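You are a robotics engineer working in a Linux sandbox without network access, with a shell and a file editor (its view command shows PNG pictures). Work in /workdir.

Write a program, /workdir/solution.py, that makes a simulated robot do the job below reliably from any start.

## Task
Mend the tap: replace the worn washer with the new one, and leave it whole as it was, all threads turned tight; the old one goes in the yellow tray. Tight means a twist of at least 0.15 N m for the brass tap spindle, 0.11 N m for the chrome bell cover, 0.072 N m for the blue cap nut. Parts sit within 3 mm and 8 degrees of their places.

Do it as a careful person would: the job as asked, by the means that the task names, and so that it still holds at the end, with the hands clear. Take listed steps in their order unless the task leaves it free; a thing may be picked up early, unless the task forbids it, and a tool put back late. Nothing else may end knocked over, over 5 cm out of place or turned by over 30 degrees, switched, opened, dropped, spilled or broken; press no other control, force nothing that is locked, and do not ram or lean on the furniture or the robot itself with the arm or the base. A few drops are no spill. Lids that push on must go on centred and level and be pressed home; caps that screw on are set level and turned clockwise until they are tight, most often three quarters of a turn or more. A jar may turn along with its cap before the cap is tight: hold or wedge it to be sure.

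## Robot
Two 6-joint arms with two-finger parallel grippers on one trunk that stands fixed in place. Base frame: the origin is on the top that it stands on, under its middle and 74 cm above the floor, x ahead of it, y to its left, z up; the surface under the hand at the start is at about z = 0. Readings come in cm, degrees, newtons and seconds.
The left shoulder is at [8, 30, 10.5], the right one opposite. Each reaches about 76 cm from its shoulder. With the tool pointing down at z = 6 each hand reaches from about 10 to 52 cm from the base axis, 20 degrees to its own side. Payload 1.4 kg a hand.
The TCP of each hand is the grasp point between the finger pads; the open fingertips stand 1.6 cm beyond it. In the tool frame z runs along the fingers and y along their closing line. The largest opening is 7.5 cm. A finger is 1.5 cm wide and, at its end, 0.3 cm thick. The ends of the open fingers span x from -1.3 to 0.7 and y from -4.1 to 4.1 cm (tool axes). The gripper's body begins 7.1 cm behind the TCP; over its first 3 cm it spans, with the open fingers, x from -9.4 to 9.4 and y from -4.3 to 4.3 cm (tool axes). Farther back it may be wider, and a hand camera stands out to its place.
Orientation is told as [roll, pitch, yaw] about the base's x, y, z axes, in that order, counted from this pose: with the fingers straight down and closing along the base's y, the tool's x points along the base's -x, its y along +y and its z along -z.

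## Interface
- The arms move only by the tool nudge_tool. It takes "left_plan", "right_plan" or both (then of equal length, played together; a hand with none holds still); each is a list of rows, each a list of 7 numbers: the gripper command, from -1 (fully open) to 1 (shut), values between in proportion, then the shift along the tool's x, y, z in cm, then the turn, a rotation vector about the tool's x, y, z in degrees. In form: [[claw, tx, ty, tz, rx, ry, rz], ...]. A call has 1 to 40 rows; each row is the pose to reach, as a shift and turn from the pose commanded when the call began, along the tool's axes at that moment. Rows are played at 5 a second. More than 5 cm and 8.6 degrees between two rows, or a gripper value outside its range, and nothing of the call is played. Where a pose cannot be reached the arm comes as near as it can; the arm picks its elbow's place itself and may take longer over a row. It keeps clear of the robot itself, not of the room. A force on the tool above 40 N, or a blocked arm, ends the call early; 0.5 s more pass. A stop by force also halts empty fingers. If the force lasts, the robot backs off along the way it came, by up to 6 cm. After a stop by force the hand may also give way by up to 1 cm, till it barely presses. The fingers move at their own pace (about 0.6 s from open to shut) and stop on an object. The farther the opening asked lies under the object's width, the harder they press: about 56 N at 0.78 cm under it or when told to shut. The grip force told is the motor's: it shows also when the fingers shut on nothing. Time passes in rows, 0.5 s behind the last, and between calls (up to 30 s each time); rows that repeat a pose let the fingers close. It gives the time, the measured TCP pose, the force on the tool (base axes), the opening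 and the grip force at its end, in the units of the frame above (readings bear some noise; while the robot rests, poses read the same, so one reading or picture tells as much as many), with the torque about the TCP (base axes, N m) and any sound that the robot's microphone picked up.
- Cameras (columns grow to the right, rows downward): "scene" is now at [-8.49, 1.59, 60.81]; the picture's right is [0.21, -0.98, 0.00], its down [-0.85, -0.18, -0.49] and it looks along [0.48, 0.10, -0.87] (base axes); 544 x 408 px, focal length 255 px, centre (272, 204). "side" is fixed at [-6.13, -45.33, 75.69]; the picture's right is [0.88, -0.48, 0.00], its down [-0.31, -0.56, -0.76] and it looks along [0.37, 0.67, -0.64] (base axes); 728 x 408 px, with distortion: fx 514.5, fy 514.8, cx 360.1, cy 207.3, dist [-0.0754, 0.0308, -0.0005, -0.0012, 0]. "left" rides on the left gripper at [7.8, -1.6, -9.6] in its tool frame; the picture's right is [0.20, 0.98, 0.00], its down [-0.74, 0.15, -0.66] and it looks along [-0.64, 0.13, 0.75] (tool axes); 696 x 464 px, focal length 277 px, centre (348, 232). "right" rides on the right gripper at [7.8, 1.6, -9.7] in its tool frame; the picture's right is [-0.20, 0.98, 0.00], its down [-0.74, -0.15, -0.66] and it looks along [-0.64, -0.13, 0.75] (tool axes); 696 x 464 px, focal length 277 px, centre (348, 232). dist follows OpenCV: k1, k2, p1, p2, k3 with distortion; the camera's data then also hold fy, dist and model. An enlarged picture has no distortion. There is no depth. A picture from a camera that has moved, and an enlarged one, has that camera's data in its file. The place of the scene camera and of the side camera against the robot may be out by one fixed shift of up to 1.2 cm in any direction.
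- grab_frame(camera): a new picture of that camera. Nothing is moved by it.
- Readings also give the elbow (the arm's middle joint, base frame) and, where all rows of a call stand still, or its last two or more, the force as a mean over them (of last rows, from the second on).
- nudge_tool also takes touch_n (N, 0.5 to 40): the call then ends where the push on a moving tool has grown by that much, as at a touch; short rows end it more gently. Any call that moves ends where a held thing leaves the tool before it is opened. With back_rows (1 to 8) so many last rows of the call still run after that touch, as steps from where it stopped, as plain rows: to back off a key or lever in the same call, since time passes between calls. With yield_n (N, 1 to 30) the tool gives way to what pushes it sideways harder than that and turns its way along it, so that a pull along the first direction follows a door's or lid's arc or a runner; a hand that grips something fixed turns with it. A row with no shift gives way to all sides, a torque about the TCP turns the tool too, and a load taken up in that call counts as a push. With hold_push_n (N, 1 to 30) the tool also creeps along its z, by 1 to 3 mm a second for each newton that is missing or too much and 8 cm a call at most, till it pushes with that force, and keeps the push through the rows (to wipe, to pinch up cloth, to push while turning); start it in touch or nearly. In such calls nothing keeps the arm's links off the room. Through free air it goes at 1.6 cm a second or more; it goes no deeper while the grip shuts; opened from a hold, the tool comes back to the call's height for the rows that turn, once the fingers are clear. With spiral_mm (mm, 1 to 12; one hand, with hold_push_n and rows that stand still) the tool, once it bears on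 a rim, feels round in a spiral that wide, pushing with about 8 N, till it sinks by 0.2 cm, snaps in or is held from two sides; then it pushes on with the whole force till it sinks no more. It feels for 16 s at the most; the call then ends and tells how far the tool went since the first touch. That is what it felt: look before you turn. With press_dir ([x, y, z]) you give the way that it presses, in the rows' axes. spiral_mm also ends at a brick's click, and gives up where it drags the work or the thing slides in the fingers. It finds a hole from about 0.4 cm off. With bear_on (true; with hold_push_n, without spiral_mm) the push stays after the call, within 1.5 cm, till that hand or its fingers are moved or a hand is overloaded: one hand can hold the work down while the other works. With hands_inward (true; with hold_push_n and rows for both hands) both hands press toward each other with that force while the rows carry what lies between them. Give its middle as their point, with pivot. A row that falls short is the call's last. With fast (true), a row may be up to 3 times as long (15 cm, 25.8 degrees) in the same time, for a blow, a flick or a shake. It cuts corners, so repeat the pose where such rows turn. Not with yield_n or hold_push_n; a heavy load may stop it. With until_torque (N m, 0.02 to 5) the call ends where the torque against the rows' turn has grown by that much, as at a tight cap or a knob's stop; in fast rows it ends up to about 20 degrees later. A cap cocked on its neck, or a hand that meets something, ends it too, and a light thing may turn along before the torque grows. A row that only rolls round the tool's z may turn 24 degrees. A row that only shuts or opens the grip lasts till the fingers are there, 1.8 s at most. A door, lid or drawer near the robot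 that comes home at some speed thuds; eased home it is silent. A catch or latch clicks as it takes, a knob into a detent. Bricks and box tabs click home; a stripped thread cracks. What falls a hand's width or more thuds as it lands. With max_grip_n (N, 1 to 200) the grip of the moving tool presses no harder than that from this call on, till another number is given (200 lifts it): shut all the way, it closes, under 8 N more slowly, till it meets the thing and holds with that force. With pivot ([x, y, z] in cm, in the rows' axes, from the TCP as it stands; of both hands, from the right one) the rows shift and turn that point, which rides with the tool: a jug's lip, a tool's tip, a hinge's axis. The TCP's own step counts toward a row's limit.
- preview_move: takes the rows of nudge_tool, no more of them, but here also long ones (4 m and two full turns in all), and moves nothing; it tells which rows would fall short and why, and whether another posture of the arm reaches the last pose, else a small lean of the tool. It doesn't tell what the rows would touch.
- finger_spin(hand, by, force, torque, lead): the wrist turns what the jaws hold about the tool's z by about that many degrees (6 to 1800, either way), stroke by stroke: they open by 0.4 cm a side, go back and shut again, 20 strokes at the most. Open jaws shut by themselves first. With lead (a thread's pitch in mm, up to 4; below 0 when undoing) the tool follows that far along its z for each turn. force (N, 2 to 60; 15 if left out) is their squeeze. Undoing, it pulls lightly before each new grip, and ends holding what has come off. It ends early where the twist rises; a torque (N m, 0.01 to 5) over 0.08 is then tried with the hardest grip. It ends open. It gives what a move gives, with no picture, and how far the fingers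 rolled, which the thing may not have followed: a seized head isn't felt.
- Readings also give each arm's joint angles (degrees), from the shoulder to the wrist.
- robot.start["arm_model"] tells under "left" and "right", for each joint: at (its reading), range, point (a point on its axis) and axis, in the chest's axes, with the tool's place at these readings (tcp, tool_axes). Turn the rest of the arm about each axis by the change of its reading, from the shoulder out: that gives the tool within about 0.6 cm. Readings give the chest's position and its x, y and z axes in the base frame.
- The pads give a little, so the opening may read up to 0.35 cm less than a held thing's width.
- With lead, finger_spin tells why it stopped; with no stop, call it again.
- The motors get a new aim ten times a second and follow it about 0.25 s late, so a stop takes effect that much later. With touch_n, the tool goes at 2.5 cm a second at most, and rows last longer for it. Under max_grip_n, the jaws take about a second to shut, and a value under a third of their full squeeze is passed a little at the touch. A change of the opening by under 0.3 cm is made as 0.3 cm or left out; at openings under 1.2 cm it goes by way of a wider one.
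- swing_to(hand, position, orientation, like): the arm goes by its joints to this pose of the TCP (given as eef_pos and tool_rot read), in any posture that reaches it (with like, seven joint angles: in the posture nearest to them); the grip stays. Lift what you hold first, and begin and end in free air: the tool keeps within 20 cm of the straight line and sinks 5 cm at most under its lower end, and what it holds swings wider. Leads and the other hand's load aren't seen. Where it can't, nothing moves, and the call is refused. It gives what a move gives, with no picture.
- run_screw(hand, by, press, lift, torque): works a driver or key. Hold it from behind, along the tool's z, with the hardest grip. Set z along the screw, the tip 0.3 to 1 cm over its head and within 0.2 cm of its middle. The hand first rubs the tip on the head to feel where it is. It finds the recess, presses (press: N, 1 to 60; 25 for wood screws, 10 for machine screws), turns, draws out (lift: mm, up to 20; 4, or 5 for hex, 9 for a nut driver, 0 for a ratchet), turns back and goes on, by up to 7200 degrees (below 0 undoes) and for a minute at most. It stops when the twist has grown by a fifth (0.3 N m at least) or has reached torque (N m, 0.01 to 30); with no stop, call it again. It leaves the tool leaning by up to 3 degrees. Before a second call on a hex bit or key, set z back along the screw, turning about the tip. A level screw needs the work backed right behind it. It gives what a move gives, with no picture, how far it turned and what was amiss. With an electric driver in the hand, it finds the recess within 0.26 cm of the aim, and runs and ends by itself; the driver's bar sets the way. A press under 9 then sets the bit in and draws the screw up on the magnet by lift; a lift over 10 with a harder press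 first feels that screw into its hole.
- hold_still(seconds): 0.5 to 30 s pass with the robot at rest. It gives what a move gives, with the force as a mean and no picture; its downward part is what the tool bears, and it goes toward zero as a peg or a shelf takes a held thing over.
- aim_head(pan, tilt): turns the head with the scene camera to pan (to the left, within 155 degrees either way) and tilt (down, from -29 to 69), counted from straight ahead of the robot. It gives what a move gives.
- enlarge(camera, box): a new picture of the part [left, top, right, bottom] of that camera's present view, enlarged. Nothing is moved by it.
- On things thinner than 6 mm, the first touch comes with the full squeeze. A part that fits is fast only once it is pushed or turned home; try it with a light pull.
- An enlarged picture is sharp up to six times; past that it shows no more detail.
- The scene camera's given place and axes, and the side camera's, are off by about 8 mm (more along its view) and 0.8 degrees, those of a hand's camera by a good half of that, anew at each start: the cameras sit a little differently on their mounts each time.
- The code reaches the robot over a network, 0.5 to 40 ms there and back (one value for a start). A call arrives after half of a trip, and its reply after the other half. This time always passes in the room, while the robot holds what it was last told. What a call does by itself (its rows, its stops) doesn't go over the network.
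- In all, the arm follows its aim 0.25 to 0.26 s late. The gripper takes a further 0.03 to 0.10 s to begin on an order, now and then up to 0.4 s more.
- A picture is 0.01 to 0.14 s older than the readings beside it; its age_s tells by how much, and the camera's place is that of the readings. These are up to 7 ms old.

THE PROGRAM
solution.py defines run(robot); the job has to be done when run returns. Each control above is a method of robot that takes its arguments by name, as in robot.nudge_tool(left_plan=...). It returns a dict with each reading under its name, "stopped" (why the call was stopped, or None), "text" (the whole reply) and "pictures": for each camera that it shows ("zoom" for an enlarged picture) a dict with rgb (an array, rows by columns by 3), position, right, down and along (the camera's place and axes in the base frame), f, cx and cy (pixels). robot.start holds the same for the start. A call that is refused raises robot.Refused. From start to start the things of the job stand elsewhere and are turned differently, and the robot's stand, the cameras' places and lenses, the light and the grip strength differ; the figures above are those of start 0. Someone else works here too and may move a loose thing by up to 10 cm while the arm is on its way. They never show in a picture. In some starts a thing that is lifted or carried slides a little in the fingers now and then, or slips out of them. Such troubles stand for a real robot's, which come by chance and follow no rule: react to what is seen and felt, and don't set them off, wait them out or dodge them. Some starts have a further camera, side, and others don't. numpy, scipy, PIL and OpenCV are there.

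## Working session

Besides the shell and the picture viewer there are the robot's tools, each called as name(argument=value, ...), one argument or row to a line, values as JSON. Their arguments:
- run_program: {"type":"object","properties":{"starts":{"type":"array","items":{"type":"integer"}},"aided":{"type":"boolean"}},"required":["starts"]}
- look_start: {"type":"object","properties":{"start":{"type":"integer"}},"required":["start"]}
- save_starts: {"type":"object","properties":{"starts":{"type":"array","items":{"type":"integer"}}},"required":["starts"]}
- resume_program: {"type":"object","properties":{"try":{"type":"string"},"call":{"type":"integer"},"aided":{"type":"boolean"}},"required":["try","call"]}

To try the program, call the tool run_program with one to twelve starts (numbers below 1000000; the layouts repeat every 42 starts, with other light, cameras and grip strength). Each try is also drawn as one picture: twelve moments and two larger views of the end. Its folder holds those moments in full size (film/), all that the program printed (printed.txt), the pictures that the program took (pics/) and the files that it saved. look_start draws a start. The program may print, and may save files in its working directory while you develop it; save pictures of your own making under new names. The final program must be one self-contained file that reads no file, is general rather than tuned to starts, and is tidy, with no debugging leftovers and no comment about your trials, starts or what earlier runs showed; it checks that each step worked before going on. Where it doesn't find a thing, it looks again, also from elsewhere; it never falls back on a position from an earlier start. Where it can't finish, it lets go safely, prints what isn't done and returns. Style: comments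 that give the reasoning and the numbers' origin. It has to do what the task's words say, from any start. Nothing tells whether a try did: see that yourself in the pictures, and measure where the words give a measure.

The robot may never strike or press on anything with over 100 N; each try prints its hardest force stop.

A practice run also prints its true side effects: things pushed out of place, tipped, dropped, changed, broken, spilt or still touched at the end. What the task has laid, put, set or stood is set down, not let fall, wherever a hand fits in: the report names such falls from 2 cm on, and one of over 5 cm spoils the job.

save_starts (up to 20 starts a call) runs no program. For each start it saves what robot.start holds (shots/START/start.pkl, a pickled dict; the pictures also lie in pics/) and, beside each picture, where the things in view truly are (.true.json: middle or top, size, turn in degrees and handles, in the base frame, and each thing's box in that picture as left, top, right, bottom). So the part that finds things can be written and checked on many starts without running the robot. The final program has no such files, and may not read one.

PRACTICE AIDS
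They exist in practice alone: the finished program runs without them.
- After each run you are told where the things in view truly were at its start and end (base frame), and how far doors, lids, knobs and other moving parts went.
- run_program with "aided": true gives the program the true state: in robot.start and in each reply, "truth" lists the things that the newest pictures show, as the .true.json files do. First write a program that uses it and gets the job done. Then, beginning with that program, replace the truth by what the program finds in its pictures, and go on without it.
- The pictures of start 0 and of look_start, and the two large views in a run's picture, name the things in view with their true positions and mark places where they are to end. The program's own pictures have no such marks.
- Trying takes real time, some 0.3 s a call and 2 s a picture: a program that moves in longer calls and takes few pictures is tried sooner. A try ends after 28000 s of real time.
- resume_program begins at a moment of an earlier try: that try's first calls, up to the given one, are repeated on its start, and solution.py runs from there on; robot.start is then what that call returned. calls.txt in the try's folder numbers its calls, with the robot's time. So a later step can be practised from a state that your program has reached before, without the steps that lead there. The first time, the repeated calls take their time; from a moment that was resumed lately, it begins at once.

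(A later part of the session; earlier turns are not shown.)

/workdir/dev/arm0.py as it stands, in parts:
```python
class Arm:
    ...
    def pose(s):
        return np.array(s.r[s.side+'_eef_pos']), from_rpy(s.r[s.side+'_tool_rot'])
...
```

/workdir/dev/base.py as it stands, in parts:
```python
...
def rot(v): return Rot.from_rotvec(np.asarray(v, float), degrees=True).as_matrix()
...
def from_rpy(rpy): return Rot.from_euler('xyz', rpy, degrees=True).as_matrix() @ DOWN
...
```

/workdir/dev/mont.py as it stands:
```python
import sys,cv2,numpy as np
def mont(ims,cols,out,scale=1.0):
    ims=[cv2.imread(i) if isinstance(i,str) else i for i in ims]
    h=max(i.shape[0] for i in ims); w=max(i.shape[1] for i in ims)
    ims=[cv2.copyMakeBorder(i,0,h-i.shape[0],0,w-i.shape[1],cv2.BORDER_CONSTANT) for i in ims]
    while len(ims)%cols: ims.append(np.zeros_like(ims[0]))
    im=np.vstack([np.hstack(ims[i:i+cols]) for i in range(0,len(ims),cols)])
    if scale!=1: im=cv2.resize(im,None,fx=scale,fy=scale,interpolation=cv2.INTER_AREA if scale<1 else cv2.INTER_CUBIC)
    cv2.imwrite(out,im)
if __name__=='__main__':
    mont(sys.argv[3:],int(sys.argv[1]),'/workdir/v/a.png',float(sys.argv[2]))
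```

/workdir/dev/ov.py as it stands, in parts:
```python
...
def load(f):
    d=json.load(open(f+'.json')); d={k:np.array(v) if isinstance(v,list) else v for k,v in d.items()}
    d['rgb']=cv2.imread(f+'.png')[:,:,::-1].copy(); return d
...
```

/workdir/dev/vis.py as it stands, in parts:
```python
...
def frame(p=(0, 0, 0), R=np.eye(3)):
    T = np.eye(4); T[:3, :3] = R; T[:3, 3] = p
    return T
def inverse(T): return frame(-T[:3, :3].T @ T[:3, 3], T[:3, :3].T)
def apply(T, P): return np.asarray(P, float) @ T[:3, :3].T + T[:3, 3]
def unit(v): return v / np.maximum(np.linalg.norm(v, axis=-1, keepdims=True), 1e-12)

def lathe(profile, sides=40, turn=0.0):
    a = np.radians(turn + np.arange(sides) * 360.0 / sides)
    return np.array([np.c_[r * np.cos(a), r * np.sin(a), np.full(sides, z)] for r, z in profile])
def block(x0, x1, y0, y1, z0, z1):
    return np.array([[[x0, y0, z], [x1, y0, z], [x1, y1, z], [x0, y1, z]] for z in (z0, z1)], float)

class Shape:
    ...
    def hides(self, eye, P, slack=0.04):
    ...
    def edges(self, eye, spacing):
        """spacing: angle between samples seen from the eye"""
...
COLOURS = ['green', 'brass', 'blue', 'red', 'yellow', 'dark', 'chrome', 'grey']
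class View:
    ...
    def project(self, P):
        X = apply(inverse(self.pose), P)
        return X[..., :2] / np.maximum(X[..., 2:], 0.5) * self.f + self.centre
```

View /workdir/v/a.png

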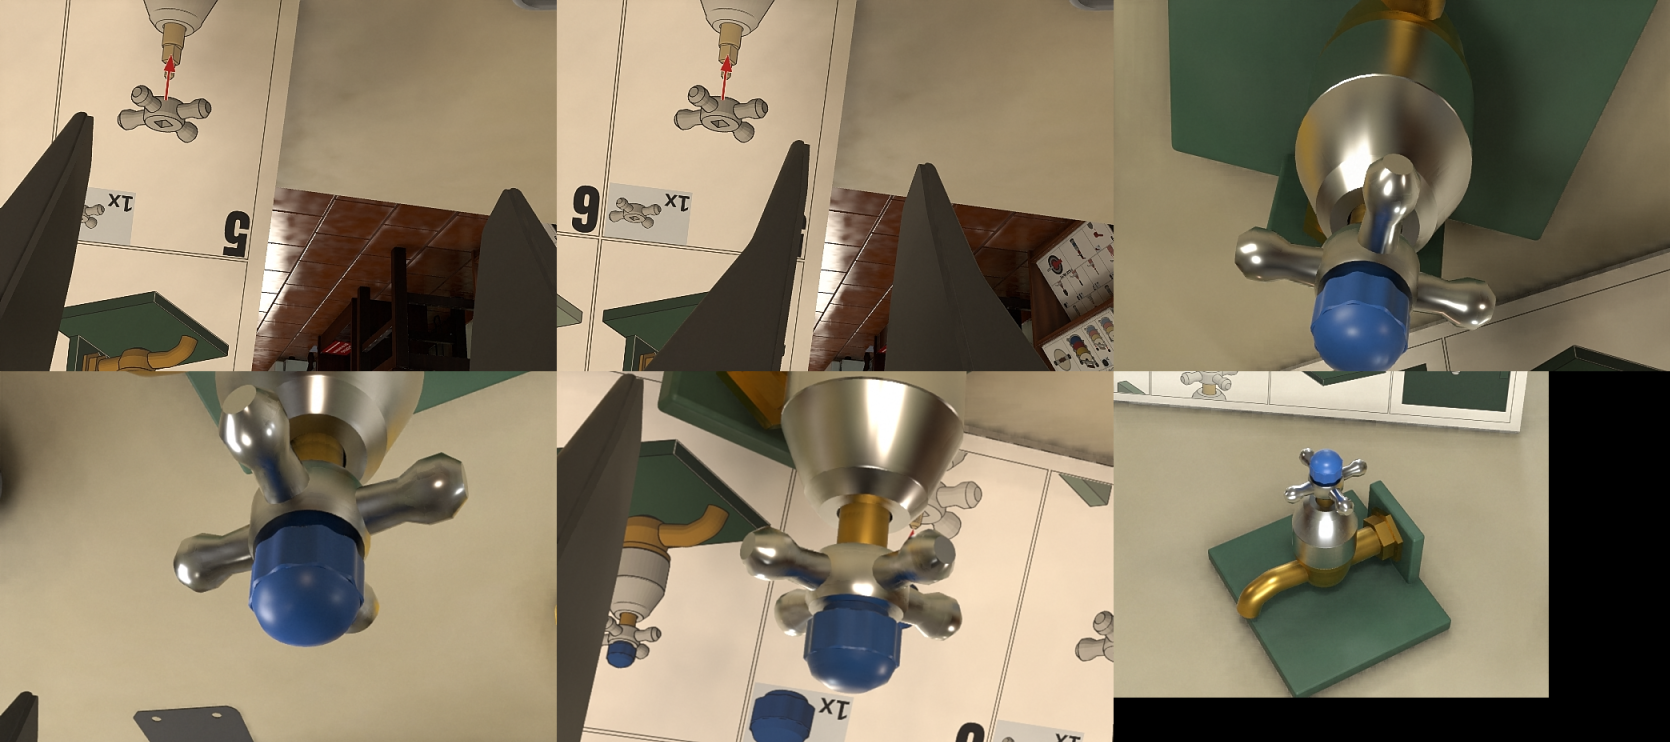

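```bash
cd /workdir; cat >> dev/vis.py <<'E'
    def colours(self, uv):
        uv = np.ascontiguousarray(uv, np.float32)
        return cv2.remap(self.smooth, uv[..., 0], uv[..., 1], cv2.INTER_LINEAR, borderMode=cv2.BORDER_REPLICATE)
    def holds(self, uv, margin=2):
        h, w = self.rgb.shape[:2]
        return (uv[..., 0] > margin) & (uv[..., 0] < w - 1 - margin) & (uv[..., 1] > margin) & (uv[..., 1] < h - 1 - margin)

def ramp(x, low, high): return np.clip((x - low) / (high - low), 0, 1)

def likeness(rgb, colour):
    logs = np.log(rgb + 8.0)
    rg, gb = logs[..., 0] - logs[..., 1], logs[..., 1] - logs[..., 2]
    if colour == 'green': return ramp(rg, -0.03, -0.17) * ramp(gb, -0.12, 0.03)
    if colour in ('brass', 'yellow'): return ramp(gb, 0.42, 0.75) * ramp(rg, 0.95, 0.7)
    if colour == 'blue': return ramp(gb, -0.05, -0.25)
    if colour == 'red': return ramp(rg, 0.65, 0.95) * ramp(gb, 0.9, 0.6)
    if colour == 'dark': return ramp(logs[..., 1], 4.75, 4.3) * ramp(np.abs(rg - 0.05), 0.3, 0.15) * ramp(gb, 0.4, 0.25)
    if colour == 'grey': return ramp(gb - 0.3 * rg, 0.14, 0.06) * ramp(gb, -0.25, -0.15) * ramp(rg, -0.15, -0.08)
    return np.ones_like(rg)

class Samples:
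    """Visible edge points of a group of shapes."""
    def __init__(self, view, group, T, others, step):
        eye = view.pose[:3, 3]
        placed = [(s, T @ local) for s, local in group]
        cols = []
        for n, (shape, W) in enumerate(placed):
            P, along, out, outline, colour, i, t = shape.edges(apply(inverse(W), eye), step / view.f)
            P, along, out = apply(W, P), along @ W[:3, :3].T, out @ W[:3, :3].T
            cols.append(np.c_[P, along, out, outline, colour, i, t, np.full(len(P), n)])
        c = np.vstack(cols)
        c = c[view.holds(view.project(c[:, :3])) & ((c[:, :3] - eye) @ view.pose[:3, 2] > 2)]
        for shape, W in placed + list(others):
            c = c[~shape.hides(apply(inverse(W), eye), apply(inverse(W), c[:, :3]))]
        P = c[:, :3]
        uv = view.project(P)
        tangent = unit(view.project(P + 0.01 * c[:, 3:6]) - uv)
        normal = np.c_[tangent[:, 1], -tangent[:, 0]]
        normal *= np.where(((view.project(P + 0.01 * c[:, 6:9]) - uv) * normal).sum(1) < 0, -1, 1)[:, None]
        self.view, self.local, self.normal = view, apply(inverse(T), P), normal
        self.outline, self.colour = c[:, 9] > 0, c[:, 10].astype(int)
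        self.ident = c[:, 11:14]

    def strength(self, uv, reach, width):
        s = np.arange(-reach - 3 * width, reach + 3 * width + 1)
        rgb = self.view.colours(uv[:, None] + s[None, :, None] * self.normal[:, None])
        soft = np.sqrt(rgb + 10.0)
        def means(x, n):
            c = np.cumsum(x, axis=1); k = np.arange(3 * width, 3 * width + 2 * reach + 1)
            c = np.concatenate([np.zeros_like(c[:, :1]), c], axis=1)
            return (c[:, k] - c[:, k - n]) / n, (c[:, k + n + 1] - c[:, k + 1]) / n
        a, b = means(soft, width)
        step = np.linalg.norm(a - b, axis=2)
        step = step / (step + 1.2)
        like = np.ones(rgb.shape[:2], np.float32)
        for k in np.unique(self.colour):
            like[self.colour == k] = likeness(rgb[self.colour == k], COLOURS[k])
        inside, outside = means(like, 3 * width)
        coloured = step * (0.1 + 0.5 * inside + 0.9 * np.maximum(inside - outside, 0))
        return np.where(self.outline[:, None], coloured, 0.5 * step * (0.2 + 0.8 * np.minimum(inside, outside)))

    def match(self, T, reach):
        uv = self.view.project(apply(T, self.local))
        score = self.strength(uv, reach, 1 if reach < 10 else 2)
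        s = np.arange(-reach, reach + 1)
        peak = (score[:, 1:-1] >= score[:, :-2]) & (score[:, 1:-1] >= score[:, 2:])
        k = np.argmax(peak * score[:, 1:-1] * np.exp(-0.5 * (s[1:-1] / (0.8 * reach)) ** 2), axis=1) + 1
        n = np.arange(len(k))
        lo, mid, hi = score[n, k - 1], score[n, k], score[n, k + 1]
        offset = s[k] + np.clip(0.5 * (hi - lo) / np.maximum(2 * mid - lo - hi, 1e-6), -0.5, 0.5)
        self.target = uv + offset[:, None] * self.normal
        self.weight = peak[n, k - 1] * np.maximum(mid - 0.1, 0) ** 2 * self.view.holds(self.target)

    def error(self, T):
        return ((self.view.project(apply(T, self.local)) - self.target) * self.normal).sum(-1)

def moved(T, about, x):
    return about @ frame(x[:3], rot(x[3:])) @ inverse(about) @ T

def fit(views, group, T0, about, sigma, others=(), start=None, reaches=(12, 8, 5, 3, 3), step=4):
    sigma = np.asarray(sigma, float)
    x = np.zeros(6) if start is None else np.array(start, float)
    for reach in reaches:
        sets = [Samples(v, group, moved(T0, about, x), others, step) for v in views]
        sets = [s for s in sets if len(s.local) > 5]
        if not sets: return T0, x, 0.0, []
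        for s in sets: s.match(moved(T0, about, x), reach)
        weight = np.concatenate([s.weight for s in sets])
        error = lambda y: np.concatenate([s.error(moved(T0, about, y)) for s in sets])
        e0, x0 = error(x), x.copy()
        J = np.stack([(error(x + d) - e0) / 0.01 for d in 0.01 * np.eye(6)], axis=1)
        for scale in np.geomspace(0.6 * reach, 0.2 * reach, 6):
            e = e0 + J @ (x - x0)
            w = weight / (1 + (e / scale) ** 2) ** 2 / (2 * scale) ** 2
            H = J.T @ (J * w[:, None]) + np.diag(sigma ** -2.0)
            x = x - np.linalg.solve(H, J.T @ (w * e) + x / sigma ** 2)
    quality = np.mean((np.abs(error(x)) < 1.2) & (weight > 0.01))
    return moved(T0, about, x), x, quality, sets
E
cat > dev/model0.py <<'E'
PAR=dict(px=7.0,py=6.5,pz=1.0,bx=3.0,by0=5.5,by1=6.5,bz=7.0,bev=0.08,
 b_r0=1.3,b_z0=2.5,b_r1=1.85,b_z1=3.3,b_r2=1.95,b_z2=5.7,fl_r=2.2,fl_z0=5.75,th_r=1.8,th_z=6.9,th_r2=1.7,top=7.0,bore=1.0,bore_r=1.12,
 sp_r=0.85,sp_z=4.2,sp_y=3.6,sp_R=2.4,sp_a=80.0,in_r=1.2,nut=2.0,nut_y=4.2,nut2=2.4,nut_y2=5.0,
 c_r0=0.85,c_z0=0.3,c_R=1.05,c_z1=1.2,c_r1=0.97,c_r2=0.75,c_z2=1.55,c_r3=0.4,c_z3=1.75,c_top=1.8,
 h_r=1.05,h_ch=0.1,h_r0=0.45,h_r1=0.4,h_d1=1.8,h_r2=0.57,h_d2=2.25,h_r3=0.55,h_d3=2.6,h_r4=0.27,h_sq=0.36,h_z=0.6,
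 l_r=2.2,l_z1=2.2,l_r2=1.3,l_z2=4.3,l_r3=1.0,l_top=4.7,l_hole=0.65,
 s_r0=0.95,s_z0=0.6,s_z1=2.2,s_r1=0.9,s_z2=3.3,s_r2=0.55,s_z3=3.75,s_z4=5.7,s_sq=0.35,s_z5=6.7,s_r3=0.23,s_z6=7.48,s_r4=0.14,
 w_r=0.95,w_z=0.5,w_s=0.3,w_z1=3.35,w_s2=0.2,w_top=3.45,
 f0a=-0.25,f0b=0.45,f0t=0.2,f1a=-0.5,f1b=0.6,f1t=0.32,f2a=-2.0,f2b=0.85,f2t=0.75,f3a=-3.2,f3b=1.1,f3t=1.5,f4a=-4.5,f4b=1.5,f4t=3.3)
def lying(V,turn):
    return V@rot([0,90,0]).T@rot([0,0,turn]).T
def build(P,names=None):
    globals().update(P); out={}
    def want(n): return names is None or n in names
    if want('holder'):
        def soft(x0,x1,y0,y1,z0,z1):
            return np.concatenate([block(x0,x1,y0,y1,z0,z1-bev),block(x0+bev,x1-bev,y0+bev,y1-bev,z1,z1)[:1]])
        ring=lathe([(sp_r,0)],24)[0]
        tube=[ring@rot([90,0,0]).T+[0,-1.5,sp_z]]
        for a in np.linspace(0,sp_a,7):
            tube.append((ring@rot([90,0,0]).T+[0,0,sp_R])@rot([a,0,0]).T+[0,-sp_y,sp_z-sp_R])
        out['holder']=Shape([('green',block(-px,px,-py,py,0,pz)),('green',block(-bx,bx,by0,by1,pz,bz)),
          ('brass',lathe([(b_r0,b_z0),(b_r1,b_z1),(b_r2,b_z2)])),('brass',lathe([(fl_r,fl_z0),(fl_r,6.2)])),
          ('brass',lathe([(th_r,6.2),(th_r,th_z),(th_r2,top)])),('brass',lathe([(bore_r,top-0.001),(bore_r,top+0.001)]),'mark'),
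          ('brass',np.array(tube)),('brass',lying(lathe([(in_r,1.5),(in_r,nut_y)],24),90)+[0,0,sp_z]),
          ('brass',lying(lathe([(nut,nut_y),(nut,nut_y2)],6),90)+[0,0,sp_z]),('brass',lying(lathe([(nut2,nut_y2),(nut2,by0)],6),90)+[0,0,sp_z])])
    if want('cap'):
        out['cap']=Shape([('blue',lathe([(c_r0,0),(c_r0,c_z0)])),('blue',lathe([(c_R,c_z0),(c_R,c_z1)],12)),('blue',lathe([(c_r1,c_z1),(c_r2,c_z2),(c_r3,c_z3),(0.05,c_top)]))])
    if want('handle'):
        arm=lathe([(h_r0,0.9),(h_r1,h_d1),(h_r2,h_d2),(h_r3,h_d3),(h_r4,2.9)],16)
        out['handle']=Shape([('chrome',lathe([(h_r-h_ch,0),(h_r,h_ch),(h_r,1.2-h_ch),(h_r-h_ch,1.2)])),('chrome',block(-h_sq,h_sq,-h_sq,h_sq,1.199,1.201),'mark')]+[('chrome',lying(arm,t)+[0,0,h_z]) for t in (0,90,180,270)])
    if want('bell'):
        out['bell']=Shape([('chrome',lathe([(l_r,0),(l_r,l_z1),(l_r2,l_z2),(l_r3,l_top)],48)),('chrome',lathe([(l_r,l_z1-0.001),(l_r,l_z1+0.001)],48),'mark'),('chrome',lathe([(l_hole,l_top-0.001),(l_hole,l_top+0.001)]),'mark')])
    if want('spindle'):
        out['spindle']=Shape([('brass',lathe([(s_r0,0),(s_r0,s_z0)])),('brass',lathe([(1.386,s_z0),(1.386,s_z1)],6,30)),
          ('brass',lathe([(s_r1,s_z1),(s_r1,s_z2),(s_r2,s_z3),(s_r2,s_z4)])),('brass',block(-s_sq,s_sq,-s_sq,s_sq,s_z4,s_z5)),('brass',lathe([(s_r3,s_z5),(s_r3,s_z6),(s_r4,7.6)],24))])
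    for n,c in (('new','red'),('worn','dark')):
        if want(n): out[n]=Shape([(c,lathe([(w_r,0),(w_r,w_z)])),('brass',lathe([(w_s,w_z),(w_s,w_z1),(w_s2,w_top)],24))])
    for n,sg in (('fa',1),('fb',-1)):
        if want(n):
            V=np.concatenate([block(a,b,min(0,sg*t),max(0,sg*t),z,z)[:1] for a,b,t,z in ((f4a,f4b,f4t,-6.5),(f3a,f3b,f3t,-3.5),(f2a,f2b,f2t,-1.5),(f1a,f1b,f1t,1.35),(f0a,f0b,f0t,1.6))])
            out[n]=Shape([('dark',V)])
    return out
SEAT=dict(cap=13.3,handle=12.1,bell=6.2,spindle=6.4,new=5.55,worn=5.55,holder=0)
def draw(view,sets,crop=None,scale=1):
    im=view.rgb[:,:,::-1].copy()
    if scale!=1: im=cv2.resize(im,None,fx=scale,fy=scale,interpolation=cv2.INTER_CUBIC)
    for s,T in sets:
        if s.view is not view: continue
        uv=(view.project(apply(T,s.local))+0.5)*scale-0.5
        ok=(np.abs(s.error(T))<1.2)&(s.weight>0.01)
        for p,o in zip(uv,ok): cv2.circle(im,tuple(np.round(p*16).astype(int)),14,(0,255,0) if o else (0,0,255),-1,cv2.LINE_AA,4)
    return im
E
cat > dev/t1.py <<'E'
from base import *
from mont import mont
from ov import load
exec(open('vis.py').read()); exec(open('model0.py').read())
import os
if os.path.exists('par.json'): PAR.update(json.load(open('par.json')))
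M=build(PAR)
def tool(read): return frame(read['left_eef_pos'],from_rpy(read['left_tool_rot']))
def fingers(read,M=M):
    w=read['left_grip_width']/2; T=tool(read)
    return [(M['fa'],T@frame([0,w,0])),(M['fb'],T@frame([0,-w,0]))]
def grp(names,M=M): return [(M[n],frame([0,0,SEAT[n]])) for n in names]
ALL=['holder','bell','spindle','handle','cap']
def tapT(truth):
    t={x['name']:x for x in truth}; c=t['blue cap nut']['centre']
    return frame([c[0],c[1],0],rot([0,0,t['tap in its holder']['yaw']]))
if __name__=='__main__':
    ims=[]
    for s,i in ((1,3),(4,4),(9,6),(13,9)):
        log,truth,_=pickle.load(open(f'../runs/012_start{s}/log.pkl','rb'))
        e=log[i]; vs=[View(p) for p in e['pics']]; t0=time.time()
        ab=tool(e['read']); sg=[.5,.5,.5,2,2,3]
        T,x,q,sets=fit(vs[:1],grp(ALL),tapT(truth),ab,sg,fingers(e['read']),reaches=(24,16,10,6,4))
        T,x,q,sets=fit(vs,grp(ALL),tapT(truth),ab,sg,fingers(e['read']),start=x,reaches=(8,5,3))
        print(s,x,q,time.time()-t0)
        ims+=[draw(vs[0],[(z,T) for z in sets],scale=2)[:464,348:348+696],draw(vs[1],[(z,T) for z in sets])]
    mont(ims,2,'../v/a.png')
E
cd dev; python3 t1.py
```

```text
1 [ 0.15  0.27 -0.57  3.04 -0.27  0.2 ] 0.47696301103179756 0.12045860290527344
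4 [-0.12  0.07 -0.34  0.46 -2.15  3.5 ] 0.08075772681954138 0.12836885452270508
9 [-0.   -0.01 -0.05  0.96 -0.34 -0.1 ] 0.05631067961165048 0.11736440658569336
13 [-0.43  0.3   0.77 -0.39 -0.86 -1.91] 0.25609756097560976 0.11827421188354492
```

View /workdir/v/a.png

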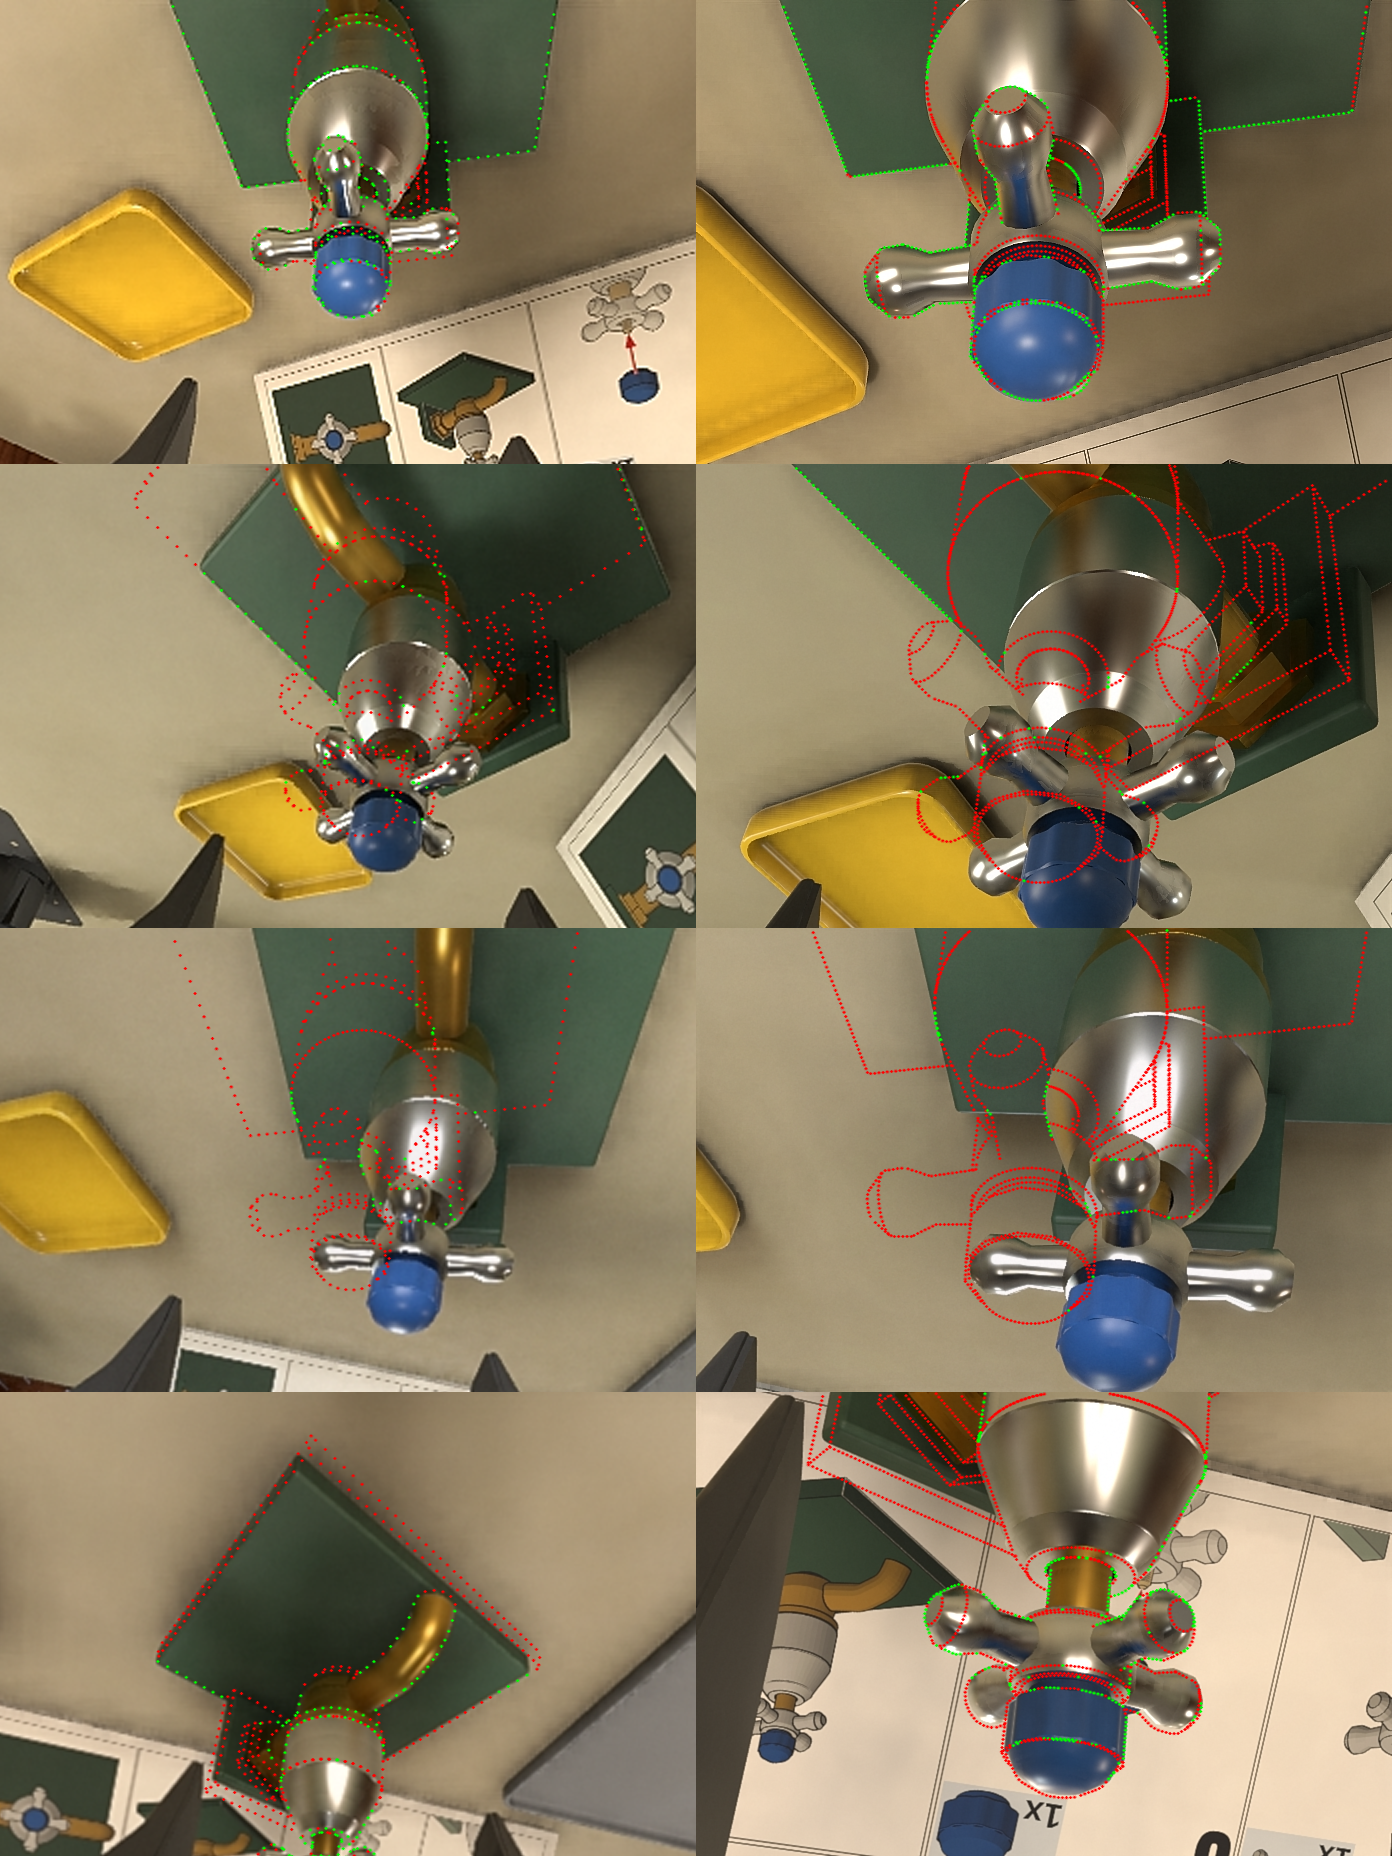

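```bash
cd /workdir && ls -la . dev runs && cat dev/base.py dev/arm0.py
```

```text
.:
total 44
drwxr-xr-x  8 agent agent 4096 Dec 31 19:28 .
drwxr-xr-x 22 root  root  4096 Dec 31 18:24 ..
drwxr-xr-x  2 agent agent 4096 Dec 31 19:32 dev
drwxr-xr-x  2 agent agent 4096 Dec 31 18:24 pics
drwxr-xr-x 18 agent agent 4096 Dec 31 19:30 runs
drwxr-xr-x 46 agent agent 4096 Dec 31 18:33 shots
-rw-r--r--  1 agent agent 6232 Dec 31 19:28 solution.py
drwxr-xr-x  3 agent agent 4096 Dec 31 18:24 start0
drwxr-xr-x  2 agent agent 4096 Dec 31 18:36 v

dev:
total 88
drwxr-xr-x 2 agent agent 4096 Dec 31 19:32 .
drwxr-xr-x 8 agent agent 4096 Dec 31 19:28 ..
-rw-r--r-- 1 agent agent 3475 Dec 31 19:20 arm0.py
-rw-r--r-- 1 agent agent 1487 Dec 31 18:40 base.py
-rw-r--r-- 1 agent agent 1069 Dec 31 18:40 e1.py
-rw-r--r-- 1 agent agent 1137 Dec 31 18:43 e2.py
-rw-r--r-- 1 agent agent 1214 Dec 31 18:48 e3.py
-rw-r--r-- 1 agent agent 2687 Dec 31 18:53 e4.py
-rw-r--r-- 1 agent agent 1903 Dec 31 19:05 e5.py
-rw-r--r-- 1 agent agent 3225 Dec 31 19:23 e6.py
-rw-r--r-- 1 agent agent 1326 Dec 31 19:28 e7.py
-rw-r--r-- 1 agent agent 4186 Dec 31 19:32 model0.py
-rw-r--r-- 1 agent agent  670 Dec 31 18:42 mont.py
-rw-r--r-- 1 agent agent 1256 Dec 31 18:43 ov.py
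-rw-r--r-- 1 agent agent  723 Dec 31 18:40 reach.py
-rw-r--r-- 1 agent agent  448 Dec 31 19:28 rect.py
-rw-r--r-- 1 agent agent 1350 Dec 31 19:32 t1.py
-rw-r--r-- 1 agent agent 9957 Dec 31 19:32 vis.py
-rw-r--r-- 1 agent agent  547 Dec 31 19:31 wb.py

runs:
total 72
drwxr-xr-x 18 agent agent 4096 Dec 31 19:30 .
drwxr-xr-x  8 agent agent 4096 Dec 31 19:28 ..
drwxr-xr-x  4 agent agent 4096 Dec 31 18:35 004_start5
drwxr-xr-x  4 agent agent 4096 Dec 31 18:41 005_start7
drwxr-xr-x  4 agent agent 4096 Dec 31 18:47 006_start7
drwxr-xr-x  4 agent agent 4096 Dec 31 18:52 007_start7
drwxr-xr-x  4 agent agent 4096 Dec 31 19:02 008_start7
drwxr-xr-x  4 agent agent 4096 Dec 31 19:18 009_start7
drwxr-xr-x  4 agent agent 4096 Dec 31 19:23 010_start7
drwxr-xr-x  4 agent agent 4096 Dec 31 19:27 011_start7
drwxr-xr-x  4 agent agent 4096 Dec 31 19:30 012_start1
drwxr-xr-x  4 agent agent 4096 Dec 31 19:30 012_start11
drwxr-xr-x  4 agent agent 4096 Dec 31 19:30 012_start13
drwxr-xr-x  4 agent agent 4096 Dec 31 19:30 012_start16
drwxr-xr-x  4 agent agent 4096 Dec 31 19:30 012_start26
drwxr-xr-x  4 agent agent 4096 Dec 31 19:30 012_start34
drwxr-xr-x  4 agent agent 4096 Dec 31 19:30 012_start4
drwxr-xr-x  4 agent agent 4096 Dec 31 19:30 012_start9
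import numpy as np, cv2, json, pickle, time
from scipy.spatial.transform import Rotation as Rot
from scipy.optimize import least_squares
np.set_printoptions(precision=2, suppress=True, linewidth=160)
DOWN = np.diag([-1.0, 1.0, -1.0])
def rot(v): return Rot.from_rotvec(np.asarray(v, float), degrees=True).as_matrix()
def rotvec(R): return Rot.from_matrix(R).as_rotvec(degrees=True)
def from_rpy(rpy): return Rot.from_euler('xyz', rpy, degrees=True).as_matrix() @ DOWN
def to_rpy(R): return Rot.from_matrix(R @ DOWN).as_euler('xyz', degrees=True)
def tool_R(yaw, lean): return rot([0,0,yaw]) @ rot([0,-lean,0]) @ DOWN
class Kin:
    def __init__(s, model, chest):
        s.at=np.array(model['at']); s.rng=np.array(model['range']); s.pt=np.array(model['point'])+chest
        s.ax=np.array(model['axis']); s.tcp=np.array(model['tcp'])+chest; s.R=np.array(model['tool_axes']).T
        s.free=[0,1,3,4,5,6]
    def fk(s,q):
        p,R=s.tcp.copy(),s.R.copy()
        for j in s.free[::-1]:
            Q=rot(s.ax[j]/np.linalg.norm(s.ax[j])*(q[j]-s.at[j])); p=Q@(p-s.pt[j])+s.pt[j]; R=Q@R
        return p,R
    def ik(s,p,R,q0=None,margin=0):
        q=np.array(s.at if q0 is None else q0,float)
        lo,hi=s.rng[s.free,0]+margin,s.rng[s.free,1]-margin
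        def res(x):
            q[s.free]=x; a,B=s.fk(q); return np.r_[a-p,0.3*rotvec(B@R.T)]
        r=least_squares(res,np.clip(q[s.free],lo+.01,hi-.01),bounds=(lo,hi))
        q[s.free]=r.x
        return q,np.linalg.norm(r.fun)
class Arm:
    def __init__(s, robot, side):
        s.robot, s.side = robot, side
        s.r = robot.start
        s.claw=-1.0
        s.cp, s.cR = s.pose()
        s.axis=np.array([6.0, 30.0 if side=='left' else -30.0])
    def pose(s):
        return np.array(s.r[s.side+'_eef_pos']), from_rpy(s.r[s.side+'_tool_rot'])
    def play(s, poses, claw=None, **kw):
        if claw is not None: s.claw=claw
        rows=[[s.claw,*(s.cR.T@(p-s.cp)),*rotvec(s.cR.T@R)] for p,R in poses]
        s.r=s.robot.nudge_tool(**{s.side+'_plan':[[float(x) for x in r] for r in rows]},**kw)
        s.cp,s.cR=poses[-1]
        if s.r['stopped']:
            print('STOP',s.r['stopped']); s.cp,s.cR=s.pose()
        return s.r
    def line(s,p,R,step=3.0,turn=7,hold=1,**kw):
        p=np.array(p,float); w=rotvec(R@s.cR.T)
        n=int(max(1,np.ceil(np.linalg.norm(p-s.cp)/step),np.ceil(np.linalg.norm(w)/turn)))
        P=[(s.cp+(p-s.cp)*k/n, rot(w*k/n)@s.cR) for k in range(1,n+1)]+[(p,R)]*hold
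        for i in range(0,len(P),40): s.play(P[i:i+40],**kw)
        return s.r
    def show(s,tag=''):
        p,R=s.pose()
        print(tag,'t',s.r['time_s'],'p',p,'err',p-s.cp,'rot err',rotvec(R@s.cR.T),'F',s.r[s.side+'_contact_force'],'M',s.r[s.side+'_moment'],'w',s.r[s.side+'_grip_width'],'gf',s.r[s.side+'_grasp_force'],'q',s.r[s.side+'_joint angles'])
    def bearing(s,p): return np.degrees(np.arctan2(p[1]-s.axis[1],p[0]-s.axis[0]))
def truth(r,name):
    for t in r['truth']:
        if t['name']==name: return t
def proj(d,P):
    X=(np.atleast_2d(P)-d['position'])@np.array([d['right'],d['down'],d['along']]).T
    return X[:,:2]/X[:,2:]*d['f']+[d['cx'],d['cy']]
def zoom(robot,cam,d,P,half):
    uv=proj(d,P)[0]; h=half*d['f']/((np.array(P)-d['position'])@d['along']); H,W=d['rgb'].shape[:2]
    box=[uv[0]-h*W/H,uv[1]-h,uv[0]+h*W/H,uv[1]+h]
    box=[int(np.clip(b,0,m)) for b,m in zip(box,(W,H,W,H))]
    r=robot.enlarge(camera=cam,box=box); print('zoom',box,r['text'],r['pictures']['zoom']['f']); return r
def tshow(r,*names):
    for t in r.get('truth',[]):
        if any(n in t['name'] for n in names): print('   T',t['name'],t.get('centre'),t.get('size'),'yaw',t.get('yaw'),'tilt',t.get('tilt'),t.get('foot_top_z'))
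def unit(deg): return np.array([np.cos(np.radians(deg)),np.sin(np.radians(deg)),0])
def brief(r): return ' | '.join(l for l in r['text'].split('\n') if not any(k in l for k in ('right_','chest','head pan','elbow','joint')))
Z=np.array([0,0,1.0])
def claw_for(w): return float(np.clip(1-w/3.75,-1,1))
def at(p,yaw,lean,g):
    R=tool_R(yaw,lean); return np.array(p,float)-R@np.array(g,float),R
def arc(L,p,y0,y1,lean,g,rise=0,hold=0,**kw):
    n=int(np.ceil(abs(y1-y0)/8))
    P=[at(p+Z*rise*k/n,y0+(y1-y0)*k/n,lean,g) for k in range(1,n+1)]
    return L.play(P+[P[-1]]*hold,**kw)
def grip(L,w,n=2,**kw): return L.play([(L.cp,L.cR)]*n,claw=claw_for(w),**kw)
def T(robot,*names,cam='scene'):
    r=robot.grab_frame(camera=cam); tshow(r,*names); return r
def arcrows(p,y0,y1,lean,g,rise,step):
    n=int(np.ceil(abs(y1-y0)/step))
    return [at(p+Z*rise*k/n,y0+(y1-y0)*k/n,lean,g) for k in range(1,n+1)]
def playc(L,P,claws,**kw):
    rows=[[float(x) for x in [c,*(L.cR.T@(p-L.cp)),*rotvec(L.cR.T@R)]] for (p,R),c in zip(P,claws)]
    t0=time.time(); s0=L.r['time_s']
    L.r=L.robot.nudge_tool(left_plan=rows,**kw); L.cp,L.cR=P[-1]; L.claw=claws[-1]
    if L.r['stopped']: print('STOP',L.r['stopped'])
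    return time.time()-t0, L.r['time_s']-s0, len(rows)
```

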